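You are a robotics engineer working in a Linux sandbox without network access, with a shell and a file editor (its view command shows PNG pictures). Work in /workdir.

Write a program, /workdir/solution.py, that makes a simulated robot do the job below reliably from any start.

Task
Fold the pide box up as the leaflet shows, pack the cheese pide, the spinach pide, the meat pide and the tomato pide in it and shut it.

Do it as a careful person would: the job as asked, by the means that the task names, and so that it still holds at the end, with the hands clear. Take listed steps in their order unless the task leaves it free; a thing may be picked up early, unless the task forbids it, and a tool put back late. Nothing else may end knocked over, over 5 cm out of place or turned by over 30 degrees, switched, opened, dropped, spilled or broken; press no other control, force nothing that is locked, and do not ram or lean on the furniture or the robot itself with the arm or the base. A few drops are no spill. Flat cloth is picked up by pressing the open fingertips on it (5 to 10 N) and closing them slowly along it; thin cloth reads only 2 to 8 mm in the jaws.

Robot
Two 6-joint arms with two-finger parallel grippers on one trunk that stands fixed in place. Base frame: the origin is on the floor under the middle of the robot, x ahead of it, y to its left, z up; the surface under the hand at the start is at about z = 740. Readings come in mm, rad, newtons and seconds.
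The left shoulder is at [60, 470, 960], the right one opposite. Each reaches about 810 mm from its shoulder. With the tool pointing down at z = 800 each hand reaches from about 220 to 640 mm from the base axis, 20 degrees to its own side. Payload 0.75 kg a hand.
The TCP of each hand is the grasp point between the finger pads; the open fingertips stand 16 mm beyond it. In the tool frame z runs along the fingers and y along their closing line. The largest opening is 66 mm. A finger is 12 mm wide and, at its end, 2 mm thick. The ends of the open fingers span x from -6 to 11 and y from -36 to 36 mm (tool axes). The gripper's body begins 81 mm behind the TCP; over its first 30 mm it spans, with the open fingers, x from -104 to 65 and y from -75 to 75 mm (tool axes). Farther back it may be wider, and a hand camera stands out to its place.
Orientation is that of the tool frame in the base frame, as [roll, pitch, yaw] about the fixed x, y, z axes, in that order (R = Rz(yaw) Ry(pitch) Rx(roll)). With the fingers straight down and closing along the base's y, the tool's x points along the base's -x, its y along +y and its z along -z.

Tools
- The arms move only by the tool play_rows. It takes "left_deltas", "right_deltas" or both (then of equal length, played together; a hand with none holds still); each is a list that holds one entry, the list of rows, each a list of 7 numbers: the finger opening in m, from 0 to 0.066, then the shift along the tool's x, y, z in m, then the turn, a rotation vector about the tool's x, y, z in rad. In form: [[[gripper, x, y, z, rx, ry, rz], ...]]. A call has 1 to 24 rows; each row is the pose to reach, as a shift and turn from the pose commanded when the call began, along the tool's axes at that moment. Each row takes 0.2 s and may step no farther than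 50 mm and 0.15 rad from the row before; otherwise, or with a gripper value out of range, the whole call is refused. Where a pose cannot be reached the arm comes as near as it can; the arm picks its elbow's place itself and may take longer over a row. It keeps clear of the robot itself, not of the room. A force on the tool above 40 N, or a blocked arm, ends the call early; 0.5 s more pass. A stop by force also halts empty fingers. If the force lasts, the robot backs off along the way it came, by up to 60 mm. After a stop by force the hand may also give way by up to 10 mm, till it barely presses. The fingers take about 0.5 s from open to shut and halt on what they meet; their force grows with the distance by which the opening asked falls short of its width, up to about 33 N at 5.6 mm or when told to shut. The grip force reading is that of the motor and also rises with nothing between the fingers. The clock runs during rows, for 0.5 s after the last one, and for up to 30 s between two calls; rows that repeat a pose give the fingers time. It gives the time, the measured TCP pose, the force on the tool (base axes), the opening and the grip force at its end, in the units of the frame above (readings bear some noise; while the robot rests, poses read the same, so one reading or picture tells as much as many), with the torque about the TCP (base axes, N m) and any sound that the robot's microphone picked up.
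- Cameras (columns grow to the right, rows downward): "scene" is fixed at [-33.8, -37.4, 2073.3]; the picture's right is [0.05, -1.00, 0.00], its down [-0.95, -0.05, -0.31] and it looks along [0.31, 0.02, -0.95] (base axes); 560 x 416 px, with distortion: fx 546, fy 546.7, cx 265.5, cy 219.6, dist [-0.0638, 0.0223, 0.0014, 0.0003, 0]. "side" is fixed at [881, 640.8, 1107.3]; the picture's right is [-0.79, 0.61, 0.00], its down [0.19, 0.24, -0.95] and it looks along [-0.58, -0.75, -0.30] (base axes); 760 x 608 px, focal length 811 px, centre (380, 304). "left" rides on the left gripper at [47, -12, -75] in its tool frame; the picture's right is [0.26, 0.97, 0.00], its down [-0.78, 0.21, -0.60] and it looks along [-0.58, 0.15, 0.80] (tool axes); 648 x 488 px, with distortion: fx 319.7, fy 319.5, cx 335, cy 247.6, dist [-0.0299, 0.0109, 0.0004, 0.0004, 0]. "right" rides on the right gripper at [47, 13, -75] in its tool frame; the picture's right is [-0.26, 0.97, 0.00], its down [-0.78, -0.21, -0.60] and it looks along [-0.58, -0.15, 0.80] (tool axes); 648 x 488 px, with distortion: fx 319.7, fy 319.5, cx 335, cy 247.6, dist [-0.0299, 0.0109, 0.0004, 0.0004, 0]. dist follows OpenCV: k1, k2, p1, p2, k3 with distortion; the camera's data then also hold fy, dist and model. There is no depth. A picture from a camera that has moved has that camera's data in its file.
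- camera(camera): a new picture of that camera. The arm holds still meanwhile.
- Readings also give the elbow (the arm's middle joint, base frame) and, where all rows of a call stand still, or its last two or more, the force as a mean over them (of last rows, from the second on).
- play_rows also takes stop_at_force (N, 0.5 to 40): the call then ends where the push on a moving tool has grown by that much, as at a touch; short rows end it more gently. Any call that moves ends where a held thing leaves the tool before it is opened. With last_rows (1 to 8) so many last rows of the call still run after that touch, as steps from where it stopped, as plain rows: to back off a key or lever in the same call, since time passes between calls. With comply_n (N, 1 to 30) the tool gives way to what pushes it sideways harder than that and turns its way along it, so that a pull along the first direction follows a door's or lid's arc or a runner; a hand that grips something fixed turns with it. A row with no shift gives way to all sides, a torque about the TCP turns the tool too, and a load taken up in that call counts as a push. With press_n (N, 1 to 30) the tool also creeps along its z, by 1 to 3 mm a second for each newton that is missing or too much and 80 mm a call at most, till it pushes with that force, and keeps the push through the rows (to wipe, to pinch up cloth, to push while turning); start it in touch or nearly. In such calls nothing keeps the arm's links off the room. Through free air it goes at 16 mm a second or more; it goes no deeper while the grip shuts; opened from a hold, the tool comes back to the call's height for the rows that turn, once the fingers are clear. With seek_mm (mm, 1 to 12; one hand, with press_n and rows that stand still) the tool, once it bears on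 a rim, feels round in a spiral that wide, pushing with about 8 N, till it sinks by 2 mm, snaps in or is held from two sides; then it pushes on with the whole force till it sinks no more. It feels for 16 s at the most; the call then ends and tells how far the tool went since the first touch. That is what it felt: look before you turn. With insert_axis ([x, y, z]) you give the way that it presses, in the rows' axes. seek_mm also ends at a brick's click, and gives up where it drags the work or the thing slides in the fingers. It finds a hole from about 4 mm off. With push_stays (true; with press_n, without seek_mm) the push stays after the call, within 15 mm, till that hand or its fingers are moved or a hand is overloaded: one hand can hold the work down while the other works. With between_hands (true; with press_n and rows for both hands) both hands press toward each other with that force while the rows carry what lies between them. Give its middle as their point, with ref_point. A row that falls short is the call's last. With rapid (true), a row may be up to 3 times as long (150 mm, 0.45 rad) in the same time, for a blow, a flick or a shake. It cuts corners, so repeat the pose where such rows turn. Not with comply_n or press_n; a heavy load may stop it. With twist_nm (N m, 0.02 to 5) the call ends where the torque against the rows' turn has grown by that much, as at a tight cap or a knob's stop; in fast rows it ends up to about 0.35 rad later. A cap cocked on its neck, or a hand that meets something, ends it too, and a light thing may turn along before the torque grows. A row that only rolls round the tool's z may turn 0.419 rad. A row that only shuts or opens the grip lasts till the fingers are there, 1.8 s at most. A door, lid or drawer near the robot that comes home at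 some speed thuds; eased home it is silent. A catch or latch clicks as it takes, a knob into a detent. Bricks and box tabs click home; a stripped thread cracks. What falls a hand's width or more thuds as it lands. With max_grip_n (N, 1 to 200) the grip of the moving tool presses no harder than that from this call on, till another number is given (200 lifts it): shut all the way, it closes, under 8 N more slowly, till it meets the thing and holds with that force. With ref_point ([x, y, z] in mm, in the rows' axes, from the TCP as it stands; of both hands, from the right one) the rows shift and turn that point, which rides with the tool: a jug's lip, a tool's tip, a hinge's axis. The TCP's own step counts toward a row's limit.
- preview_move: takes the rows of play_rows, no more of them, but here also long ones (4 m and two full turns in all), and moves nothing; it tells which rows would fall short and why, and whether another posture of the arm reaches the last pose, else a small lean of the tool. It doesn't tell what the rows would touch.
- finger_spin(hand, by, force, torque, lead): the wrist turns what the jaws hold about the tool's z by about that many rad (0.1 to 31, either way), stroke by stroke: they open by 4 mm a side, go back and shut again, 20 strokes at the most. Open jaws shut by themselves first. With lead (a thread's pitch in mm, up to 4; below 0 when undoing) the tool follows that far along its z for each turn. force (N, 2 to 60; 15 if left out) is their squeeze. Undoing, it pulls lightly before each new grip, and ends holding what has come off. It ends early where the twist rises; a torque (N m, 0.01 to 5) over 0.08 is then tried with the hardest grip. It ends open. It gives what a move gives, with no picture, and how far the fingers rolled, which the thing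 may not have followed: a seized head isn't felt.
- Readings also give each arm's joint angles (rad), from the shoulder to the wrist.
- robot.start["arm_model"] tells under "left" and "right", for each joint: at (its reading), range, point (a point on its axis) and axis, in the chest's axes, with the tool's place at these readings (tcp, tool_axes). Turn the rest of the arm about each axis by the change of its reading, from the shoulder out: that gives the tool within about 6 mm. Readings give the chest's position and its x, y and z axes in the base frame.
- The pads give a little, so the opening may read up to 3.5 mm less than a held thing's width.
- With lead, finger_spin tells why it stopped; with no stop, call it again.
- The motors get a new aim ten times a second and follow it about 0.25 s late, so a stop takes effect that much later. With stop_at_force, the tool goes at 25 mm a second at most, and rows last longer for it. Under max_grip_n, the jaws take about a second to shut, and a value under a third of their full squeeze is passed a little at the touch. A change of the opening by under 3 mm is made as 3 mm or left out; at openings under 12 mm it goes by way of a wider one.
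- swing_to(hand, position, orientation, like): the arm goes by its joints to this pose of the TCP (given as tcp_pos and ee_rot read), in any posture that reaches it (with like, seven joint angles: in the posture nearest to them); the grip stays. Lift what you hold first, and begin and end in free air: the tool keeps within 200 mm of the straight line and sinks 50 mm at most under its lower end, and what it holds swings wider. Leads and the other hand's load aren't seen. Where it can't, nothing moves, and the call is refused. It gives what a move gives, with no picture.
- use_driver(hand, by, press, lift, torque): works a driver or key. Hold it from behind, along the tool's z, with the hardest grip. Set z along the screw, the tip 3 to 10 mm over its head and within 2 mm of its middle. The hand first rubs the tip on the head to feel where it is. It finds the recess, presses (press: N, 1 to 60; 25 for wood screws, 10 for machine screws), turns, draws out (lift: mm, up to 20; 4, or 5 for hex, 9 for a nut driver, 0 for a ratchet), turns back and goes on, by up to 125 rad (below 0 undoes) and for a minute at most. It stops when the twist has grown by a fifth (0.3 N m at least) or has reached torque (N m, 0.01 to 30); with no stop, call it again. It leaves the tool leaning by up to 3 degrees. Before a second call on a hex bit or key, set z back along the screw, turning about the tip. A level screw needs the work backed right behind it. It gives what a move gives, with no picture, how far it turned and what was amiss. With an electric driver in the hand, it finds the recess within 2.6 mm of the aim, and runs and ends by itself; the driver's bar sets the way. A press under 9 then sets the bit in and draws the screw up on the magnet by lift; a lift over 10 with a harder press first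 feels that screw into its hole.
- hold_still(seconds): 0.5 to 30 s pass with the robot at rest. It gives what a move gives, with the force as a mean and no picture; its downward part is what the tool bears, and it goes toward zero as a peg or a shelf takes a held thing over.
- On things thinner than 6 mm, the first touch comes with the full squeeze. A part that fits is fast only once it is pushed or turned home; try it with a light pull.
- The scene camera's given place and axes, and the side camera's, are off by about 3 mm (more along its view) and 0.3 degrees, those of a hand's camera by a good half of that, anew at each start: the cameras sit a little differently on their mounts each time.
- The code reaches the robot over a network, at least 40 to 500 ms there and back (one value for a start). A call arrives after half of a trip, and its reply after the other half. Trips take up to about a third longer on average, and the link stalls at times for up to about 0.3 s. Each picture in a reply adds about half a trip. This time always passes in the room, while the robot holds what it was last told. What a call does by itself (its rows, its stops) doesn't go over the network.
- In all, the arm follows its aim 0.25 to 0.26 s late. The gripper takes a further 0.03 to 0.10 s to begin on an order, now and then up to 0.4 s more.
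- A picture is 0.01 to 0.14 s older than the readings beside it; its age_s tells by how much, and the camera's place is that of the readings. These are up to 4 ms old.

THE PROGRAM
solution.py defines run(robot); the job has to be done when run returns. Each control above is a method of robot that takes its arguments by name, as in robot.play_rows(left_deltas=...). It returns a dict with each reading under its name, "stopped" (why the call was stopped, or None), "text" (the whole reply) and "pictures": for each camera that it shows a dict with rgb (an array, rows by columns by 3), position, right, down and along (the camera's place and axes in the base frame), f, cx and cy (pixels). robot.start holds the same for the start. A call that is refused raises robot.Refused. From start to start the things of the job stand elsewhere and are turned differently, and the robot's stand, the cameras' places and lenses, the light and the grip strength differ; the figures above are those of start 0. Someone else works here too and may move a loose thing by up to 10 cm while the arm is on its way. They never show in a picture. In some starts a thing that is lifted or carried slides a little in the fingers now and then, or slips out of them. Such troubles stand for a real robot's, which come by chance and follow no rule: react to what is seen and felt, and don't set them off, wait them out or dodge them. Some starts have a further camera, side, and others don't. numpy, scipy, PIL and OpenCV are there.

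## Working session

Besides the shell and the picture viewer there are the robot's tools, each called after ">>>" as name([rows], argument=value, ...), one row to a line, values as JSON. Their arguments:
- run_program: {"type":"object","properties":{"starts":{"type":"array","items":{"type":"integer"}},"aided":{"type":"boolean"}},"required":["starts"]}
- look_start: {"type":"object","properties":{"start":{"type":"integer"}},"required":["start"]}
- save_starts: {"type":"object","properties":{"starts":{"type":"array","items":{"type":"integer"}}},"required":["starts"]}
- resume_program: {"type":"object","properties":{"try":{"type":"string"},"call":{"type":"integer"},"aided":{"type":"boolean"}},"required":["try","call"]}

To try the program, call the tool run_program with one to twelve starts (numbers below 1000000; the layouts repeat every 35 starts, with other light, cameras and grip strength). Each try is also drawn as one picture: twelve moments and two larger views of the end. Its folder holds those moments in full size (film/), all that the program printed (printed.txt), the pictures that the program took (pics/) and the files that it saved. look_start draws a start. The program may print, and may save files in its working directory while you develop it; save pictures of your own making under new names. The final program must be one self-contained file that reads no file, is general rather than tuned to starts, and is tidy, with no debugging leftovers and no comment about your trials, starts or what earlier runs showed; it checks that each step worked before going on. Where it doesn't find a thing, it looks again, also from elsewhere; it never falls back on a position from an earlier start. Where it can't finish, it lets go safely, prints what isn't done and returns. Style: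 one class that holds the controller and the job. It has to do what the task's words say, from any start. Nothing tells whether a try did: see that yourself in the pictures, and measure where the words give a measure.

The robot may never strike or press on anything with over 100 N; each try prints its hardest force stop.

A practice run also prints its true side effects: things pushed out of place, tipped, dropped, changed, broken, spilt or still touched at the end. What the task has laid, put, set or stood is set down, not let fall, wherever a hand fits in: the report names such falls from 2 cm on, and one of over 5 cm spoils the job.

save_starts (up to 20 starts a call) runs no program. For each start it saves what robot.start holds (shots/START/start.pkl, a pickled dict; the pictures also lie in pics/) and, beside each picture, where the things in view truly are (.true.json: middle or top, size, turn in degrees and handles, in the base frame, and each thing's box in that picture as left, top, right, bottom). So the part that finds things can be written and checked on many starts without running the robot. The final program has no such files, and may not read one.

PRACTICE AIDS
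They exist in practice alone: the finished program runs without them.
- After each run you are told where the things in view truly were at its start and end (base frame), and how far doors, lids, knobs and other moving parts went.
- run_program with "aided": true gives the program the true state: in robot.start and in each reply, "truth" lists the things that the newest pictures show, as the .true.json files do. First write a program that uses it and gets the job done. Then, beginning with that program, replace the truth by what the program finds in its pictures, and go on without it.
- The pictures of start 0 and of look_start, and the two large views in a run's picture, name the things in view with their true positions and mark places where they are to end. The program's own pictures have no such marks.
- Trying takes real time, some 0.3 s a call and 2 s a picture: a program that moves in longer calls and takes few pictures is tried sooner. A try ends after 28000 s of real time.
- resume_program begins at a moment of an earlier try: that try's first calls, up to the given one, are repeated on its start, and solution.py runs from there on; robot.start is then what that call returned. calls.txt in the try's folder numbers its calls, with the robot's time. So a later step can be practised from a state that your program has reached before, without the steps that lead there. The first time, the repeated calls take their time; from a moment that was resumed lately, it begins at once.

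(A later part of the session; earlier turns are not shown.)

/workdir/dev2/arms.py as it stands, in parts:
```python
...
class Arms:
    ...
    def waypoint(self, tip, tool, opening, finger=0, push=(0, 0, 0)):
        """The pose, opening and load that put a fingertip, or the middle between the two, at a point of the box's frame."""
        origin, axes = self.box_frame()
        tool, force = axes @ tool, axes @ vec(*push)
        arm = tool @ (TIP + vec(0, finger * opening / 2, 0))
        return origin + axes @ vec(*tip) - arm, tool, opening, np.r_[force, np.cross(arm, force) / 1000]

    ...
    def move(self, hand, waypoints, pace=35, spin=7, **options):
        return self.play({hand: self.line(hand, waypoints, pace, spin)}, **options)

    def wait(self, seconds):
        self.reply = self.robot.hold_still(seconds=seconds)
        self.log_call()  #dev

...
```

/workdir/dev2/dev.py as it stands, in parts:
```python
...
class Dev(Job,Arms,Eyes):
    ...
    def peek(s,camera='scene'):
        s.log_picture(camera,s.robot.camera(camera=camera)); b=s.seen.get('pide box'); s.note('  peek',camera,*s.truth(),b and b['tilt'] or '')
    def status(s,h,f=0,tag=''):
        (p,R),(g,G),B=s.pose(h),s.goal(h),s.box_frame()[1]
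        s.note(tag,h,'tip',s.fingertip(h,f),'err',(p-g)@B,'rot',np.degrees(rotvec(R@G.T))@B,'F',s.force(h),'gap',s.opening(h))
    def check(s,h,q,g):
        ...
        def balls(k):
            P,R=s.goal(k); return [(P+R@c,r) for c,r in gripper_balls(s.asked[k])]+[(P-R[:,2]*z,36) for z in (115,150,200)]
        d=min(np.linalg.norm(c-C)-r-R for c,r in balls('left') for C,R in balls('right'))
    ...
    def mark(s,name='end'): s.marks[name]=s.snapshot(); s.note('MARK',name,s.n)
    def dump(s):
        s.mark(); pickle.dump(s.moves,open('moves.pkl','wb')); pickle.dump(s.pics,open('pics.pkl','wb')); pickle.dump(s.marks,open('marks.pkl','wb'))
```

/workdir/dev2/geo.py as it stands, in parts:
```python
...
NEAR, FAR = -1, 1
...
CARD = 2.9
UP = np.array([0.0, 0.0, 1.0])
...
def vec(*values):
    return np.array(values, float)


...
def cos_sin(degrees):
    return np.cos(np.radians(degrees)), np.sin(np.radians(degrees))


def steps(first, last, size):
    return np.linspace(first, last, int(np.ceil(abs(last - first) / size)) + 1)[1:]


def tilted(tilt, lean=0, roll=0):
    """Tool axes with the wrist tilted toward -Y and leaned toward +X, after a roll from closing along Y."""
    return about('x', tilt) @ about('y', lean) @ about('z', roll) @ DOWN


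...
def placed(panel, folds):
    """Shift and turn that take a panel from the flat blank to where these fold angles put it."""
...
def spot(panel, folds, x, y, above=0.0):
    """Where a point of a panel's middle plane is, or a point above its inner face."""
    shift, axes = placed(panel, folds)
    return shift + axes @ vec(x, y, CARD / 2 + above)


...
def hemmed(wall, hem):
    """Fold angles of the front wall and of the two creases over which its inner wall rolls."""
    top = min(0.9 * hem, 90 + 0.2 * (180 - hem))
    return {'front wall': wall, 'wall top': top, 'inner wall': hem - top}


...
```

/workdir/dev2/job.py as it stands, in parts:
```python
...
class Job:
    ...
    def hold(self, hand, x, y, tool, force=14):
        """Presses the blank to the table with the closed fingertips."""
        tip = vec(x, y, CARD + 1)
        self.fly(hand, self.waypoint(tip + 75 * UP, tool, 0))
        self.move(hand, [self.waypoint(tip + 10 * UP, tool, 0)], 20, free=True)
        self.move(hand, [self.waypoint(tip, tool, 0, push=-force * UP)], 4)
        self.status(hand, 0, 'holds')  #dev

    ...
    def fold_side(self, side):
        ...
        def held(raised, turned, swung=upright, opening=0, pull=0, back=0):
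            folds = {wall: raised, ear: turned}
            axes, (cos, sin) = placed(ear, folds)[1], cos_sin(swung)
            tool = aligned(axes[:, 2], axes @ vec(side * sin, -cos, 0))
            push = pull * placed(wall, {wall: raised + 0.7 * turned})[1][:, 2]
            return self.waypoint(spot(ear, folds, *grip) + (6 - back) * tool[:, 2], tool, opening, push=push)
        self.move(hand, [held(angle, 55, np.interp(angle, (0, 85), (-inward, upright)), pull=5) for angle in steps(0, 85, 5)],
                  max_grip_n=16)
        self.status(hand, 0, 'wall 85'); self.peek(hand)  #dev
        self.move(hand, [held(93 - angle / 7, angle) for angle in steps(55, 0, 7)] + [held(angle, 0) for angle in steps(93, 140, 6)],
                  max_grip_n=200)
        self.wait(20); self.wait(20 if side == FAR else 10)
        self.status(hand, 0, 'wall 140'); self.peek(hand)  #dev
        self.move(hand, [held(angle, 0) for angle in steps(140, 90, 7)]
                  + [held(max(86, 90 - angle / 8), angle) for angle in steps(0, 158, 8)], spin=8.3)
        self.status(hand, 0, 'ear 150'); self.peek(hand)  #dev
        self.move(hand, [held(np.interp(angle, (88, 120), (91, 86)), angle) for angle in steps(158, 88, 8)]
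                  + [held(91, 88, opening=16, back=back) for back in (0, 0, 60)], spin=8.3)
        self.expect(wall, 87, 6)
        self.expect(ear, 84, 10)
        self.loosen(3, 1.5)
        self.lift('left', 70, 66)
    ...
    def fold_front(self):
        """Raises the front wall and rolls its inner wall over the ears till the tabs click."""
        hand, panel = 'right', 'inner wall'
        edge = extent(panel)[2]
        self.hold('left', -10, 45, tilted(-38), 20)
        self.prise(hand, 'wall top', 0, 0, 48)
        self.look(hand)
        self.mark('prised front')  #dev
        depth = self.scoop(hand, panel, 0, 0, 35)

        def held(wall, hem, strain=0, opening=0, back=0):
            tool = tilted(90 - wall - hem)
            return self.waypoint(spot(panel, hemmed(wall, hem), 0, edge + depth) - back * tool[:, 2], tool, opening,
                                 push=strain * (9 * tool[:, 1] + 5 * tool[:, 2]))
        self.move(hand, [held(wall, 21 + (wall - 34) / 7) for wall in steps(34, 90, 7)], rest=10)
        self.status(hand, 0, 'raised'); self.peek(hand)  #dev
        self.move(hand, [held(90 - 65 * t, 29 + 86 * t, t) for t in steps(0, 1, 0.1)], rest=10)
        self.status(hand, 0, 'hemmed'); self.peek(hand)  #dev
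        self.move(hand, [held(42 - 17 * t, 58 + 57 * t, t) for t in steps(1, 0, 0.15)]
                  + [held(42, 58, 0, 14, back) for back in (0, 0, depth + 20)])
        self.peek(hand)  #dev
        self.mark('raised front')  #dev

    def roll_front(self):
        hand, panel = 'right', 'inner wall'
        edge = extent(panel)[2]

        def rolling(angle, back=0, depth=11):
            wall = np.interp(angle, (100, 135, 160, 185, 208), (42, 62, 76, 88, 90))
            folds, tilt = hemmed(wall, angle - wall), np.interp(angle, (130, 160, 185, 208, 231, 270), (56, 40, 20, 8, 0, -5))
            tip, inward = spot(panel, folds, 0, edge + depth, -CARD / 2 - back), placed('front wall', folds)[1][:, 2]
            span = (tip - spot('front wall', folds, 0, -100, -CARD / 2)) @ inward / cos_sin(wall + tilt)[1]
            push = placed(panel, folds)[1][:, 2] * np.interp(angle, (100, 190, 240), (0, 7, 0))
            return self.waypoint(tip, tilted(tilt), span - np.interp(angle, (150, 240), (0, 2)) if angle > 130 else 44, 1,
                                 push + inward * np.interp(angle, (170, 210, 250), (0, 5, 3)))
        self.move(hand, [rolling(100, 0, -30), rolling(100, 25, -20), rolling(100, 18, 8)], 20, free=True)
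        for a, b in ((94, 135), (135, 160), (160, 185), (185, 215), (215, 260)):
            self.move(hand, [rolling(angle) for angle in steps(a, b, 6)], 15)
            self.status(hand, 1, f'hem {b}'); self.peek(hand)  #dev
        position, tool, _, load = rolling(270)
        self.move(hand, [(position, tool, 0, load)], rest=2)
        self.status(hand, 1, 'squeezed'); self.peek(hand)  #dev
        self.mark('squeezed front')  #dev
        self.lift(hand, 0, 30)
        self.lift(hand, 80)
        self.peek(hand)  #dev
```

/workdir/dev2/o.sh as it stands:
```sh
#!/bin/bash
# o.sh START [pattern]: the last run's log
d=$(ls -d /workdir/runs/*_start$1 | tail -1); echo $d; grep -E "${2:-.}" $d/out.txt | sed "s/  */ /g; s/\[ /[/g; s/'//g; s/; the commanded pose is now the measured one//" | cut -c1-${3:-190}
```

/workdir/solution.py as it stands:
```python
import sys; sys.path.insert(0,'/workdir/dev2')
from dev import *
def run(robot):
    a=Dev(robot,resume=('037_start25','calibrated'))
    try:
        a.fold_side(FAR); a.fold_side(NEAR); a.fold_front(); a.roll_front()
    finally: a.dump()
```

>>> resume_program(try="037_start25", call=12, aided=true)

```text
start 25: the program ran to its end; ended at 305 s after 135 calls; force stops 2, the hardest at 41 N; side effects: pide box is still touched; picture: runs/040_start25/film.png
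truly, at the start (base frame, mm): pide box middle [354.0, -22.0, 741.0], turned 13.0 degrees; cheese pide middle [562.0, -204.0, 763.0], turned 90.0 degrees; pide box inside top [353.0, -21.0, 743.0], turned 13.0 degrees; spinach pide middle [569.0, -50.0, 762.0], turned 85.0 degrees; meat pide middle [576.0, 103.0, 762.0], turned 89.0 degrees; tomato pide middle [584.0, 257.0, 763.0], turned 84.0 degrees; pide box wall top middle [385.0, -157.0, 741.0], turned to -0.0 degrees (shut 90.0, open 0.0); pide box inner wall middle [392.0, -183.0, 741.0], turned to -0.0 degrees (shut 90.0, open 0.0); pide box front wall middle [379.0, -130.0, 741.0], turned to -0.0 degrees (shut 90.0, open 0.0); pide box left front ear middle [248.0, -163.0, 741.0], turned to -0.0 degrees (shut 90.0, open 0.0); pide box right front ear middle [511.0, -101.0, 741.0], turned to -0.0 degrees (shut 90.0, open 0.0); pide box left side middle [222.0, -53.0, 741.0], turned to 0.0 degrees (shut 90.0, open 0.0); pide box back wall middle [328.0, 86.0, 741.0], turned to -0.0 degrees (shut 90.0, open 0.0); pide box right side middle [486.0, 9.0, 741.0], turned to 0.0 degrees (shut 90.0, open 0.0); pide box lid middle [304.0, 188.0, 741.0], turned to 0.0 degrees (shut 90.0, open 0.0); pide box right back ear middle [460.0, 116.0, 741.0], turned to 0.0 degrees (shut 90.0, open 0.0)
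truly, at the end (base frame, mm): pide box middle [347.0, -76.0, 741.0], turned 6.0 degrees; cheese pide middle [562.0, -204.0, 763.0], turned 90.0 degrees; pide box inside top [347.0, -75.0, 743.0], turned 6.0 degrees; spinach pide middle [569.0, -50.0, 762.0], turned 85.0 degrees; meat pide middle [576.0, 103.0, 762.0], turned 89.0 degrees; tomato pide middle [584.0, 257.0, 763.0], turned 84.0 degrees; pide box back wall middle [336.0, 34.0, 742.0], turned to 0.2 degrees (shut 90.0, open 0.0); pide box inner wall middle [357.0, -172.0, 798.0], turned to 63.3 degrees (shut 90.0, open 0.0); pide box wall top middle [359.0, -192.0, 783.0], turned to 34.7 degrees (shut 90.0, open 0.0); pide box front wall middle [357.0, -178.0, 761.0], turned to 51.8 degrees (shut 90.0, open 0.0); pide box right front ear middle [442.0, -154.0, 770.0], turned to 82.3 degrees (shut 90.0, open 0.0); pide box left back ear middle [220.0, 21.0, 765.0], turned to -1.1 degrees (shut 90.0, open 0.0); pide box left side middle [232.0, -88.0, 765.0], turned to 80.9 degrees (shut 90.0, open 0.0); pide box left front ear middle [269.0, -171.0, 770.0], turned to 83.2 degrees (shut 90.0, open 0.0); pide box right back ear middle [451.0, 45.0, 765.0], turned to -1.1 degrees (shut 90.0, open 0.0); pide box right side middle [461.0, -65.0, 765.0], turned to 80.9 degrees (shut 90.0, open 0.0)
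truly, parts that move: pide box wall top turns from 90 (shut) to 0 (open) degrees: -0 at the start, -0 to 64.6 on the way, 34.7 at the end; pide box inner wall turns from 90 (shut) to 0 (open) degrees: -0 at the start, -0 to 115.4 on the way, 63.3 at the end; pide box front wall turns from 90 (shut) to 0 (open) degrees: -0 at the start, -0.2 to 92 on the way, 51.8 at the end; pide box left front ear turns from 90 (shut) to 0 (open) degrees: -0 at the start, -0.1 to 157.4 on the way, 83.2 at the end; pide box right front ear turns from 90 (shut) to 0 (open) degrees: -0 at the start, -0.6 to 154.9 on the way, 82.3 at the end; pide box left side turns from 90 (shut) to 0 (open) degrees: 0 at the start, 0 to 135.6 on the way, 80.9 at the end; pide box back wall turns from 90 (shut) to 0 (open) degrees: -0 at the start, -0.1 to 0.4 on the way, 0.2 at the end; pide box right side turns from 90 (shut) to 0 (open) degrees: 0 at the start, 0 to 135.7 on the way, 80.9 at the end
```

```bash
cd /workdir; dev2/o.sh 25 'peek|!!|hem|MARK|CHECK|BAD|see.*WT' 200
```

```text
/workdir/runs/040_start25
[26 37s] MARK shoved far side 26
[42 60s] MARK prised far side 42
[48 73s] peek right [304.7 -91.4 3.6] {fs: 80, ffe: 56} 
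[52 119s] peek right [305.2 -91.8 3.7] {fs: 136, fbe: -2} 
[55 127s] peek right [306.1 -91.3 4.2] {fs: 82, ffe: 155} 
[59 133s] MARK folded far side 59
[69 146s] MARK shoved near side 69
[85 170s] MARK prised near side 85
[91 183s] peek right [344.2 -80.2 5.3] {ns: 85, nfe: 55, fs: 80, ffe: 82} 
[95 219s] peek right [344.5 -80.3 5.2] {ns: 136, nbe: -2, fs: 80, ffe: 82} 
[98 227s] peek right [344.4 -80.3 5.2] {ns: 86, nfe: 157, fs: 80, ffe: 82} 
[102 233s] MARK folded near side 102
[118 258s] see right ok 44/2 tip [0.2 -161.9 37.8] moved [-0. 0.2 0.1] box [347.1 -81.9 4.1] err [2.3 -3.6 -1.3] {WT: 13, ns: 87, nfe: 84, fs: 81, ffe: 83} {WT: 12, ns: 81, nfe: 83, fs: 80, ffe: 82}
[118 258s] MARK prised front 118
[125 274s] peek right [345.1 -78.4 5.3] {FW: 86, WT: 25, IW: 9, ns: 80, nfe: 89, fs: 79, ffe: 89} 
[125 274s] CHECK right hands 14 line [214]
[126 278s] !! stopped in row 10 (right hand): the force on the tool passed its limit at 41 N (the readings are from after the stop) (hand on the other arm) []
[127 279s] hemmed right tip [0.8 -82.4 88.2] err [-0.1 -0.1 0.1] rot [0. 0.2 0.3] F [3.6 4.3 3.3] gap 3.7
[128 279s] peek right [346.6 -77.3 5.9] {FW: 72, WT: 33, IW: 11, ns: 79, nfe: 85, fs: 78, ffe: 85} 
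[129 280s] !! stopped in row 4 (right hand): the force on the tool passed its limit at 40 N (the readings are from after the stop) (hand on the other arm) []
[131 282s] peek right [346.5 -77.6 5.6] {FW: 48, WT: 64, IW: 16, ns: 79, nfe: 83, fs: 78, ffe: 82} 
[131 282s] MARK raised front 131
[133 289s] hem 135 right tip [1.5 -80.9 73.7] err [1.4 0.2 -1.2] rot [0.1 -0.1 -0.1] F [-0.2 -1.1 -1.8] gap 45.1
[134 289s] peek right [346.2 -77.5 5.7] {FW: 75, WT: 44, IW: 8, ns: 79, nfe: 86, fs: 78, ffe: 86} 
[135 291s] hem 160 right tip [1.3 -59.6 66.4] err [1.4 0.9 2.3] rot [0.4 -0.5 -0. ] F [-0.8 -1. 3.2] gap 45.5
[136 291s] peek right [346.2 -77.4 5.7] {FW: 89, WT: 52, IW: 10, ns: 80, nfe: 98, fs: 79, ffe: 99} 
[137 293s] hem 185 right tip [4. -49.2 53.5] err [3.9 -2.8 5. ] rot [0.4 -0.5 -0.2] F [-7.6 -10.1 17.2] gap 44.6
[138 293s] peek right [346.3 -77.3 5.7] {FW: 92, WT: 48, IW: 42, ns: 82, nfe: 103, fs: 82, ffe: 103} 
[139 296s] hem 215 right tip [4.6 -49.6 47.5] err [4.4 1. 18. ] rot [1.1 -1.3 0.5] F [-14.9 -17.8 28.4] gap 35.4
[140 296s] peek right [346.7 -77.1 5.7] {FW: 91, WT: 39, IW: 64, ns: 83, nfe: 100, fs: 84, ffe: 101} 
[141 299s] hem 260 right tip [7.1 -69.9 24.7] err [6.8 1.3 9.7] rot [0.4 -1. 0. ] F [-3. -7.8 10.9] gap 15.6
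[142 299s] peek right [346.8 -76.8 5.7] {FW: 91, WT: 61, IW: 105, ns: 88, nfe: 91, fs: 88, ffe: 91} 
[144 301s] peek right [346.7 -76.6 5.7] {FW: 90, WT: 64, IW: 115, ns: 88, nfe: 90, fs: 88, ffe: 90} 
[144 301s] MARK squeezed front 144
[147 305s] peek right [346.8 -76.4 5.8] {FW: 52, WT: 35, IW: 63, ns: 81, nfe: 83, fs: 81, ffe: 82} 
[147 305s] MARK end 147
```

```bash
cd /workdir; python3 - <<'E'
p='dev2/job.py'; s=open(p).read()
s=s.replace("        self.wait(20); self.wait(20 if side == FAR else 10)\n","        self.wait(10)\n")
s=s.replace("[held(angle, 0) for angle in steps(93, 140, 6)]","[held(angle, min(0, 2 * (137 - angle))) for angle in steps(93, 148, 5)]")
s=s.replace("[held(angle, 0) for angle in steps(140, 90, 7)]","[held(angle, min(0, 2 * (137 - angle))) for angle in steps(148, 90, 6)]")
s=s.replace("self.hold('left', -10, 45, tilted(-38), 20)","self.hold('left', -10, 70, tilted(-45), 22)")
s=s.replace("[held(90 - 65 * t, 29 + 86 * t, t) for t in steps(0, 1, 0.1)], rest=10)","[held(90 - 76 * t, 29 + 97 * t, t) for t in steps(0, 1, 0.08)])\n        self.wait(8)")
s=s.replace("held(42 - 17 * t, 58 + 57 * t, t)","held(36 - 22 * t, 70 + 56 * t, t)").replace("held(42, 58, 0, 14, back)","held(36, 70, 0, 14, back)")
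s=s.replace("(100, 135, 160, 185, 208), (42, 62, 76, 88, 90)","(106, 135, 160, 180, 195, 208), (36, 56, 70, 82, 88, 90)")
s=s.replace("(130, 160, 185, 208, 231, 270), (56, 40, 20, 8, 0, -5)","(135, 160, 185, 208, 231, 270), (58, 42, 20, 8, 0, -5)")
s=s.replace("if angle > 130 else 44","if angle > 135 else 40")
s=s.replace("[rolling(100, 0, -30), rolling(100, 25, -20), rolling(100, 18, 8)]","[rolling(106, 0, -30), rolling(106, 25, -20), rolling(106, 18, 8)]").replace("((94, 135)","((100, 135)")
open(p,'w').write(s)
p='dev2/dev.py'; s=open(p).read()
s=s.replace("[(P-R[:,2]*z,36) for z in (115,150,200)]","[(P-R[:,2]*z,r) for z,r in ((115,38),(150,45),(200,52))]")
open(p,'w').write(s)
E
python3 dev2/dry.py
```

```text
[17 31s] MARK shoved far side 17
[29 53s] MARK prised far side 29
[40 85s] MARK folded far side 40
[45 94s] MARK shoved near side 45
[57 116s] MARK prised near side 57
[68 147s] MARK folded near side 68
[80 170s] MARK prised front 80
[89 192s] MARK raised front 89
[96 208s] MARK squeezed front 96
time 211.10000000000002 calls 98
```

>>> resume_program(try="037_start25", call=12, aided=true)

```text
start 25: the program ran to its end; ended at 270 s after 136 calls; force stops 4, the hardest at 44 N; side effects: pide box is still touched; picture: runs/041_start25/film.png
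truly, at the start (base frame, mm): pide box middle [354.0, -22.0, 741.0], turned 13.0 degrees; cheese pide middle [562.0, -204.0, 763.0], turned 90.0 degrees; pide box inside top [353.0, -21.0, 743.0], turned 13.0 degrees; spinach pide middle [569.0, -50.0, 762.0], turned 85.0 degrees; meat pide middle [576.0, 103.0, 762.0], turned 89.0 degrees; tomato pide middle [584.0, 257.0, 763.0], turned 84.0 degrees; pide box wall top middle [385.0, -157.0, 741.0], turned to -0.0 degrees (shut 90.0, open 0.0); pide box inner wall middle [392.0, -183.0, 741.0], turned to -0.0 degrees (shut 90.0, open 0.0); pide box front wall middle [379.0, -130.0, 741.0], turned to -0.0 degrees (shut 90.0, open 0.0); pide box left front ear middle [248.0, -163.0, 741.0], turned to -0.0 degrees (shut 90.0, open 0.0); pide box right front ear middle [511.0, -101.0, 741.0], turned to -0.0 degrees (shut 90.0, open 0.0); pide box left side middle [222.0, -53.0, 741.0], turned to 0.0 degrees (shut 90.0, open 0.0); pide box back wall middle [328.0, 86.0, 741.0], turned to -0.0 degrees (shut 90.0, open 0.0); pide box right side middle [486.0, 9.0, 741.0], turned to 0.0 degrees (shut 90.0, open 0.0); pide box lid middle [304.0, 188.0, 741.0], turned to 0.0 degrees (shut 90.0, open 0.0); pide box right back ear middle [460.0, 116.0, 741.0], turned to 0.0 degrees (shut 90.0, open 0.0)
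truly, at the end (base frame, mm): pide box middle [346.0, -67.0, 741.0], turned 8.0 degrees; cheese pide middle [562.0, -204.0, 763.0], turned 90.0 degrees; pide box inside top [345.0, -65.0, 743.0], turned 8.0 degrees; spinach pide middle [569.0, -50.0, 762.0], turned 85.0 degrees; meat pide middle [576.0, 103.0, 762.0], turned 89.0 degrees; tomato pide middle [584.0, 257.0, 763.0], turned 84.0 degrees; pide box back wall middle [330.0, 43.0, 742.0], turned to 0.2 degrees (shut 90.0, open 0.0); pide box inner wall middle [363.0, -189.0, 793.0], turned to 5.2 degrees (shut 90.0, open 0.0); pide box left back ear middle [214.0, 25.0, 765.0], turned to -8.8 degrees (shut 90.0, open 0.0); pide box right back ear middle [446.0, 59.0, 765.0], turned to -8.5 degrees (shut 90.0, open 0.0); pide box left side middle [233.0, -83.0, 766.0], turned to 85.5 degrees (shut 90.0, open 0.0); pide box wall top middle [364.0, -194.0, 767.0], turned to 69.9 degrees (shut 90.0, open 0.0); pide box lid middle [315.0, 147.0, 742.0], turned to -0.2 degrees (shut 90.0, open 0.0); pide box right side middle [458.0, -50.0, 766.0], turned to 85.3 degrees (shut 90.0, open 0.0); pide box front wall middle [361.0, -174.0, 753.0], turned to 27.0 degrees (shut 90.0, open 0.0); pide box right front ear middle [442.0, -141.0, 768.0], turned to 82.4 degrees (shut 90.0, open 0.0)
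truly, parts that move: pide box wall top turns from 90 (shut) to 0 (open) degrees: -0 at the start, -0 to 118.7 on the way, 69.9 at the end; pide box inner wall turns from 90 (shut) to 0 (open) degrees: -0 at the start, -0 to 16 on the way, 5.2 at the end; pide box front wall turns from 90 (shut) to 0 (open) degrees: -0 at the start, -0.3 to 84.2 on the way, 27 at the end; pide box left front ear turns from 90 (shut) to 0 (open) degrees: -0 at the start, -22.1 to 157.7 on the way, 84 at the end; pide box right front ear turns from 90 (shut) to 0 (open) degrees: -0 at the start, -22.3 to 155 on the way, 82.4 at the end; pide box left side turns from 90 (shut) to 0 (open) degrees: 0 at the start, 0 to 143.5 on the way, 85.5 at the end; pide box back wall turns from 90 (shut) to 0 (open) degrees: -0 at the start, -0.1 to 0.6 on the way, 0.2 at the end; pide box right side turns from 90 (shut) to 0 (open) degrees: 0 at the start, -0.1 to 143.3 on the way, 85.3 at the end
```

```bash
cd /workdir; dev2/o.sh 25 'peek|!!|hem|MARK|CHECK|BAD|see.*WT|wall 140|squeezed' 200
```

```text
/workdir/runs/041_start25
[26 37s] MARK shoved far side 26
[37 52s] squeezed right tip [130. -82. 1.9] err [-0.5 -0.9 -1.2] rot [0.2 0. 0.4] F [5.8 2.9 18.7] gap 60.7
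[41 61s] MARK prised far side 41
[47 73s] peek right [304.4 -90.4 3.7] {fs: 82, ffe: 56} 
[49 90s] wall 140 right tip [104.1 -132. 24.6] err [-2.6 -1.1 -2.5] rot [-0.6 0.6 0.1] F [1.3 -0.2 2.1] gap 2.3
[50 90s] peek right [304.6 -91. 3.7] {fs: 143, ffe: -22, fbe: -20} 
[53 98s] peek right [305.7 -90.1 4.3] {fs: 81, ffe: 155, fbe: -9} 
[57 105s] MARK folded far side 57
[67 117s] MARK shoved near side 67
[78 132s] squeezed right tip [-129.9 -81.8 3.5] err [-0.4 -0.3 -0.9] rot [-0. -0.3 -0.3] F [3. 3.5 15.6] gap 60.5
[82 140s] MARK prised near side 82
[88 153s] peek right [343. -78. 5.7] {ns: 81, nfe: 55, fs: 85, ffe: 82, fbe: -9} 
[90 169s] wall 140 right tip [-108.1 -132.5 24.2] err [-0.1 -0.6 -2.8] rot [0. 0.4 0.5] F [-4.1 -3.2 0.3] gap 2.5
[91 169s] peek right [343.9 -78.1 5.7] {ns: 144, nfe: -22, nbe: -21, fs: 85, ffe: 82, fbe: -9} 
[94 177s] peek right [344. -78.6 5.8] {ns: 83, nfe: 158, nbe: -9, fs: 85, ffe: 82, fbe: -9} 
[98 184s] MARK folded near side 98
[111 202s] squeezed right tip [-0.5 -133.8 1.9] err [0.2 -0.9 -1.1] rot [0.3 0.1 0. ] F [3. 0.8 23.3] gap 53.1
[112 206s] !! stopped in row 12 (right hand): the held thing left the tool []
[116 212s] see right ok 45/1 tip [4.8 -159.1 37.3] moved [-1.6 -1.1 0. ] box [346.3 -77.5 5.2] err [2.7 -4.3 -1.3] {WT: 12, ns: 87, nfe: 84, fs: 85, ffe: 84} {WT: 10, IW: 2, ns: 86, nfe: 84, nbe: -9, 
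[116 212s] MARK prised front 116
[123 229s] peek right [343.2 -71.4 6.8] {FW: 84, WT: 25, IW: 11, ns: 84, nfe: 89, nbe: -9, ffe: 89, fbe: -8} 
[125 241s] hemmed right tip [-0.2 -98.4 37.4] err [-0.3 4.3 -4.4] rot [1.1 -0.1 0.2] F [1.4 0.8 4.4] gap 2.1
[126 241s] peek right [343.2 -71.4 6.7] {FW: 4, WT: 119, IW: 14, ns: 84, nfe: 84, nbe: -9, ffe: 82, fbe: -8} 
[128 245s] peek right [343.1 -71.2 6.7] {FW: 27, WT: 70, IW: 5, ns: 84, nfe: 84, nbe: -9, ffe: 82, fbe: -8} 
[128 245s] MARK raised front 128
[130 252s] hem 135 right tip [1.1 -90.6 74.6] err [1.1 -5.1 2.4] rot [-0. 0.1 -0.2] F [-7.3 -11. 10.5] gap 40.0
[131 252s] peek right [343.2 -71.1 6.7] {FW: 43, WT: 104, IW: 4, ns: 84, nfe: 84, nbe: -9, ffe: 85, fbe: -8} 
[132 254s] hem 160 right tip [2.3 -67.9 76. ] err [2. -2.9 12.9] rot [0.8 -0.2 -0.6] F [-12.7 -15.7 18.7] gap 45.3
[133 254s] peek right [343.6 -70.2 7. ] {FW: 55, WT: 109, ns: 87, nfe: 103, nbe: -9, ffe: 104, fbe: -8} 
[134 256s] !! stopped in row 5 (right hand): the force on the tool passed its limit at 40 N (the readings are from after the stop) []
[135 257s] hem 185 right tip [4.7 -58.9 64.1] err [1.1 -0.2 0.2] rot [0.3 -0.2 -0.3] F [0.5 -2.4 6.2] gap 43.2
[136 257s] peek right [344.3 -69.2 7.4] {FW: 57, WT: 105, IW: 3, ns: 86, nfe: 100, nbe: -9, ffe: 101, fbe: -8} 
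[137 259s] !! stopped in row 4 (right hand): the force on the tool passed its limit at 44 N (the readings are from after the stop) []
[138 260s] hem 215 right tip [7. -56.9 59.6] err [0.8 -0.5 -0.3] rot [-0. -0.2 -0.1] F [0.6 -2.9 6.8] gap 41.2
[139 260s] peek right [345.3 -67.7 7.8] {FW: 57, WT: 105, IW: 4, ns: 87, nfe: 98, nbe: -9, ffe: 99, fbe: -8} 
[140 262s] !! stopped in row 4 (right hand): the force on the tool passed its limit at 43 N (the readings are from after the stop) []
[141 263s] hem 260 right tip [8.5 -52.1 53.9] err [0.2 0.3 -0.2] rot [0.4 -0.1 -0.3] F [2.8 3.2 7.3] gap 36.8
[142 263s] peek right [345.5 -67.2 8.1] {FW: 63, WT: 100, IW: 8, ns: 88, nfe: 107, nbe: -9, fs: 88, ffe: 107, fbe: -8} 
[143 265s] !! stopped in row 4 (right hand): the force on the tool passed its limit at 43 N (the readings are from after the stop) []
[144 266s] squeezed right tip [9.2 -63.4 53.3] err [-0.1 0.1 0.7] rot [1.4 -0.1 -0.8] F [1.5 2.2 8. ] gap 0.0
[145 266s] peek right [345.6 -67. 8.1] {FW: 54, WT: 101, IW: 12, ns: 89, nfe: 114, nbe: -9, fs: 89, ffe: 115, fbe: -8} 
[145 266s] MARK squeezed front 145
[148 270s] peek right [345.8 -66.8 8.2] {FW: 27, WT: 70, IW: 5, ns: 86, nbe: -9, fs: 85, ffe: 82, fbe: -8} 
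[148 270s] MARK end 148
```

```bash
cd /workdir; python3 - <<'E'
p='dev2/job.py'; s=open(p).read()
a=s.index("        self.move(hand, [held(wall, 21 + (wall - 34) / 7)"); b=s.index("        self.mark('raised front')")
s=s[:a]+'''        self.move(hand, [held(34 - 18 * t, 21 + 105 * t, min(1, 3 * t) * 0.7) for t in steps(0, 1, 0.08)])
        self.wait(8)
        self.status(hand, 0, 'hemmed'); self.peek(hand)  #dev
        self.move(hand, [held(wall, 142 - wall) for wall in steps(16, 72, 7)], rest=5)
        self.status(hand, 0, 'raised'); self.peek(hand)  #dev
        self.move(hand, [held(wall, 72) for wall in steps(72, 36, 7)] + [held(36, 72, 0, 14, back) for back in (0, 0, depth + 25)])
        self.peek(hand)  #dev
'''+s[b:]
a=s.index("        def rolling("); b=s.index("        position, tool, _, load = rolling(270)")
s=s[:a]+'''        def raising(wall, back=0, height=0):
            folds, tool = {'front wall': wall}, tilted(50)
            return self.waypoint(spot('front wall', folds, 0, -120, -CARD / 2) - back * tool[:, 2] + height * UP, tool, 66, -1,
                                 placed('front wall', folds)[1][:, 2] * np.interp(wall, (30, 80), (0, 6)))

        def rolling(hem):
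            folds, tilt = hemmed(89, hem), np.interp(hem, (60, 95, 120, 140, 180), (44, 20, 8, 0, -5))
            tip = spot(panel, folds, 0, edge + 11, -CARD / 2)
            push = placed(panel, folds)[1][:, 2] * np.interp(hem, (70, 100, 150), (0, 7, 0))
            return self.waypoint(tip, tilted(tilt), (tip[1] + 88.5) / cos_sin(tilt)[0] - np.interp(hem, (90, 150), (0, 2)), 1,
                                 push + vec(0, np.interp(hem, (70, 100, 150), (6, 2, 3)), 0))
        self.move(hand, [raising(11, 70, 35), raising(11, 70)], 25, free=True)
        self.move(hand, [raising(11)] + [raising(wall) for wall in steps(11, 88, 8)], 15)
        self.status(hand, -1, 'wall up'); self.peek(hand)  #dev
        for a, b in ((55, 90), (90, 110), (110, 135), (135, 170)):
            self.move(hand, [rolling(hem) for hem in steps(a, b, 6)], 15)
            self.status(hand, 1, f'hem {b}'); self.peek(hand)  #dev
'''+s[b:].replace("rolling(270)","rolling(180)")
open(p,'w').write(s)
E
cat > solution.py <<'E'
import sys; sys.path.insert(0,'/workdir/dev2')
from dev import *
def run(robot):
    a=Dev(robot,resume=('041_start25','folded near side'))
    try:
        a.fold_front(); a.roll_front()
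    finally: a.dump()
E
python3 dev2/dry.py
```

```text
[110 206s] MARK prised front 110
[114 215s]    CHECK right hands 14 line [212]
[116 219s]    CHECK right hands 15 line [215]
[118 225s] MARK raised front 118
[125 242s] MARK squeezed front 125
time 245.19999999999996 calls 127
```

>>> resume_program(try="041_start25", call=98, aided=true)

```text
start 25: the program ran to its end; ended at 264 s after 44 calls; force stops 0; side effects: pide box is still touched; picture: runs/042_start25/film.png
truly, at the start (base frame, mm): pide box middle [354.0, -22.0, 741.0], turned 13.0 degrees; cheese pide middle [562.0, -204.0, 763.0], turned 90.0 degrees; pide box inside top [353.0, -21.0, 743.0], turned 13.0 degrees; spinach pide middle [569.0, -50.0, 762.0], turned 85.0 degrees; meat pide middle [576.0, 103.0, 762.0], turned 89.0 degrees; tomato pide middle [584.0, 257.0, 763.0], turned 84.0 degrees; pide box wall top middle [385.0, -157.0, 741.0], turned to -0.0 degrees (shut 90.0, open 0.0); pide box inner wall middle [392.0, -183.0, 741.0], turned to -0.0 degrees (shut 90.0, open 0.0); pide box front wall middle [379.0, -130.0, 741.0], turned to -0.0 degrees (shut 90.0, open 0.0); pide box left front ear middle [248.0, -163.0, 741.0], turned to -0.0 degrees (shut 90.0, open 0.0); pide box right front ear middle [511.0, -101.0, 741.0], turned to -0.0 degrees (shut 90.0, open 0.0); pide box left side middle [222.0, -53.0, 741.0], turned to 0.0 degrees (shut 90.0, open 0.0); pide box back wall middle [328.0, 86.0, 741.0], turned to -0.0 degrees (shut 90.0, open 0.0); pide box right side middle [486.0, 9.0, 741.0], turned to 0.0 degrees (shut 90.0, open 0.0); pide box lid middle [304.0, 188.0, 741.0], turned to 0.0 degrees (shut 90.0, open 0.0); pide box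 right back ear middle [460.0, 116.0, 741.0], turned to 0.0 degrees (shut 90.0, open 0.0)
truly, at the end (base frame, mm): pide box middle [344.0, -71.0, 741.0], turned 7.0 degrees; cheese pide middle [562.0, -204.0, 763.0], turned 90.0 degrees; pide box inside top [344.0, -70.0, 743.0], turned 7.0 degrees; spinach pide middle [569.0, -50.0, 762.0], turned 85.0 degrees; meat pide middle [576.0, 103.0, 762.0], turned 89.0 degrees; tomato pide middle [584.0, 257.0, 763.0], turned 84.0 degrees; pide box back wall middle [331.0, 39.0, 742.0], turned to 0.3 degrees (shut 90.0, open 0.0); pide box inner wall middle [356.0, -164.0, 795.0], turned to 32.7 degrees (shut 90.0, open 0.0); pide box wall top middle [359.0, -186.0, 781.0], turned to 70.3 degrees (shut 90.0, open 0.0); pide box front wall middle [357.0, -173.0, 760.0], turned to 49.9 degrees (shut 90.0, open 0.0); pide box left back ear middle [214.0, 23.0, 765.0], turned to -8.8 degrees (shut 90.0, open 0.0); pide box right front ear middle [439.0, -147.0, 768.0], turned to 83.3 degrees (shut 90.0, open 0.0); pide box right back ear middle [447.0, 52.0, 765.0], turned to -8.5 degrees (shut 90.0, open 0.0); pide box left front ear middle [271.0, -167.0, 768.0], turned to 83.8 degrees (shut 90.0, open 0.0); pide box left side middle [232.0, -85.0, 766.0], turned to 85.5 degrees (shut 90.0, open 0.0); pide box lid middle [318.0, 143.0, 742.0], turned to -0.3 degrees (shut 90.0, open 0.0)
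truly, parts that move: pide box wall top turns from 90 (shut) to 0 (open) degrees: -0 at the start, -0 to 118.7 on the way, 70.3 at the end; pide box inner wall turns from 90 (shut) to 0 (open) degrees: -0 at the start, -0 to 61.3 on the way, 32.7 at the end; pide box front wall turns from 90 (shut) to 0 (open) degrees: -0 at the start, -0.3 to 88.9 on the way, 49.9 at the end; pide box left front ear turns from 90 (shut) to 0 (open) degrees: -0 at the start, -22.1 to 157.7 on the way, 83.8 at the end; pide box right front ear turns from 90 (shut) to 0 (open) degrees: -0 at the start, -22.3 to 155 on the way, 83.3 at the end; pide box left side turns from 90 (shut) to 0 (open) degrees: 0 at the start, 0 to 143.5 on the way, 85.5 at the end; pide box back wall turns from 90 (shut) to 0 (open) degrees: -0 at the start, -0.1 to 0.5 on the way, 0.3 at the end; pide box right side turns from 90 (shut) to 0 (open) degrees: 0 at the start, -0.1 to 143.3 on the way, 90.1 at the end
```

```bash
cd /workdir; dev2/o.sh 25 . 200
```

```text
/workdir/runs/042_start25
[101 190s] holds left tip [-10.6 70.9 3.1] err [-0.6 0.8 -0.6] rot [0.3 -0.6 -0.8] F [-1.9 2. 20.3] gap 0.0
[103 192s] see right ok 44/0 tip [-1.3 -168.3 72.6] moved [-0.8 -0.6 -0.5] box [345.2 -78.5 5.2] err [1.6 -4.4 -1.2] {ns: 87, nfe: 84, fs: 85, ffe: 84} {ns: 86, nfe: 84, nbe: -9, ffe: 82, fbe: -9}
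[105 193s] see right ok 43/0 tip [0.6 -166.8 28. ] moved [0.3 -0.1 0.3] box [345.1 -78.4 5.2] err [1.5 -4.2 -1.2] {ns: 87, nfe: 84, fs: 85, ffe: 84} {ns: 86, nfe: 84, nbe: -9, ffe: 82, fbe: -9}
[106 195s] settle right [-0.5 -0.7 -1.1]
[107 196s] settle right [0.4 0.6 -0.2]
[108 198s] on table right tip [-0.2 -192.3 -0.2] err [-0.2 1.6 -0.1] rot [0.2 -0. 0. ] F [-1.1 -1.7 10.4] gap 55.0
[109 199s] at edge right tip [-0.3 -187.3 -0.2] err [-0.1 -1.7 -0.3] rot [-0.3 0.3 -0.2] F [-3.9 -9. 7.8] gap 56.1
[110 201s] squeezed right tip [-0.6 -132.3 2.1] err [-0.3 0.2 -0.6] rot [0.1 0.1 0. ] F [4.6 2.9 19.4] gap 54.5
[111 205s] peak right tip [-0.6 -135.5 3.7] err [-0.3 -1.8 -0.6] rot [0.1 0.2 -0.4] F [-3.2 -5.5 20.9] gap 49.0
[114 210s] see right ok 45/3 tip [0.6 -161.8 36.2] moved [-1.2 0.2 -0. ] box [346.4 -78.7 5.1] err [2.6 -4.2 -1.2] {WT: 11, ns: 87, nfe: 84, fs: 85, ffe: 84} {WT: 10, ns: 86, nfe: 84, nbe: -9, ffe: 82
[114 210s] MARK prised front 114
[116 214s] before edge right tip [0.5 -193.3 2.2] err [0.6 -0.1 -0.3] rot [-0.1 0.1 -0.4] F [-2.4 -0.3 -1. ] gap 45.1
[118 220s] pinched right tip [-0.1 -154.4 62.4] err [-0. -3. -1.3] rot [-0.2 0. 0.3] F [0.5 -1.6 -1.5] gap 2.1
[118 220s] CHECK right hands 14 line [212]
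[120 232s] hemmed right tip [-1.3 -99. 38.9] err [-1.3 1.5 -4.3] rot [0.4 0.3 0. ] F [0.3 -1.7 3.5] gap 2.1
[121 232s] peek right [344. -74.6 6.3] {FW: 8, WT: 119, IW: 12, ns: 85, nfe: 84, nbe: -9, ffe: 83, fbe: -8} 
[122 236s] raised right tip [-1.2 -70.4 70.7] err [-1. -2.7 -3.8] rot [-0.4 0.7 -0.2] F [-7. -10.9 1.7] gap 2.1
[123 236s] peek right [344. -74.6 6.3] {FW: 62, WT: 78, IW: 4, ns: 85, nfe: 85, nbe: -9, ffe: 85, fbe: -8} 
[125 239s] peek right [344. -74.6 6.3] {FW: 30, WT: 70, IW: 4, ns: 85, nfe: 84, nbe: -9, ffe: 82, fbe: -8} 
[125 239s] MARK raised front 125
[127 247s] wall up right tip [-1.1 -89.5 33.1] err [-0.8 -0.2 -1.8] rot [-0.3 0.3 -0.1] F [-1.8 -4.2 -0.3] gap 66.0
[128 247s] peek right [344.1 -74.8 6.4] {FW: 88, WT: 65, IW: 4, ns: 83, nfe: 94, nbe: -9, ffe: 98, fbe: -8} 
[129 249s] hem 90 right tip [-1.4 -44.5 51.1] err [-1.4 0.7 -1.8] rot [0.1 0.4 -0.2] F [-1.8 -3.8 2.2] gap 47.8
[130 249s] peek right [344.4 -74.4 6.4] {FW: 88, WT: 86, IW: 7, ns: 88, nfe: 95, nbe: -9, fs: 88, ffe: 95, fbe: -8} 
[131 252s] hem 110 right tip [-1.4 -48.1 37.2] err [-1.4 -1. -1.3] rot [-0.1 0.2 0.1] F [-3.2 -3.4 5. ] gap 41.9
[132 252s] peek right [344.3 -74.5 6.4] {FW: 88, WT: 98, IW: 15, ns: 90, nfe: 91, nbe: -9, fs: 90, ffe: 91, fbe: -8} 
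[133 255s] !! stopped in row 5 (right hand): the held thing left the tool []
[134 256s] hem 135 right tip [-1. -54.4 27.8] err [-0.4 0.4 0.1] rot [-0. 0. 0.] F [-0. 0.2 0.2] gap 33.4
[135 256s] peek right [343.6 -74.1 6.3] {FW: 88, WT: 97, IW: 35, ns: 90, nfe: 90, nbe: -9, fs: 90, ffe: 90, fbe: -8} 
[136 258s] hem 170 right tip [2.4 -67. 24.5] err [2.3 2.9 9.2] rot [0.8 -0.4 0. ] F [-10. -11.1 12.6] gap 18.9
[137 258s] peek right [344.5 -72.3 7. ] {FW: 89, WT: 97, IW: 61, ns: 90, nfe: 90, nbe: -9, fs: 90, ffe: 90, fbe: -8} 
[138 260s] squeezed right tip [2.3 -66.6 24. ] err [2.2 6.2 9.7] rot [1.3 -0.6 0.2] F [-8.9 -8.4 12.8] gap 18.9
[139 260s] peek right [344.7 -71.8 7.2] {FW: 89, WT: 97, IW: 61, ns: 90, nfe: 90, nbe: -9, fs: 90, ffe: 90, fbe: -8} 
[139 260s] MARK squeezed front 139
[142 264s] peek right [344.3 -71.3 7. ] {FW: 50, WT: 70, IW: 33, ns: 86, nfe: 84, nbe: -9, ffe: 83, fbe: -8} 
[142 264s] MARK end 142
```

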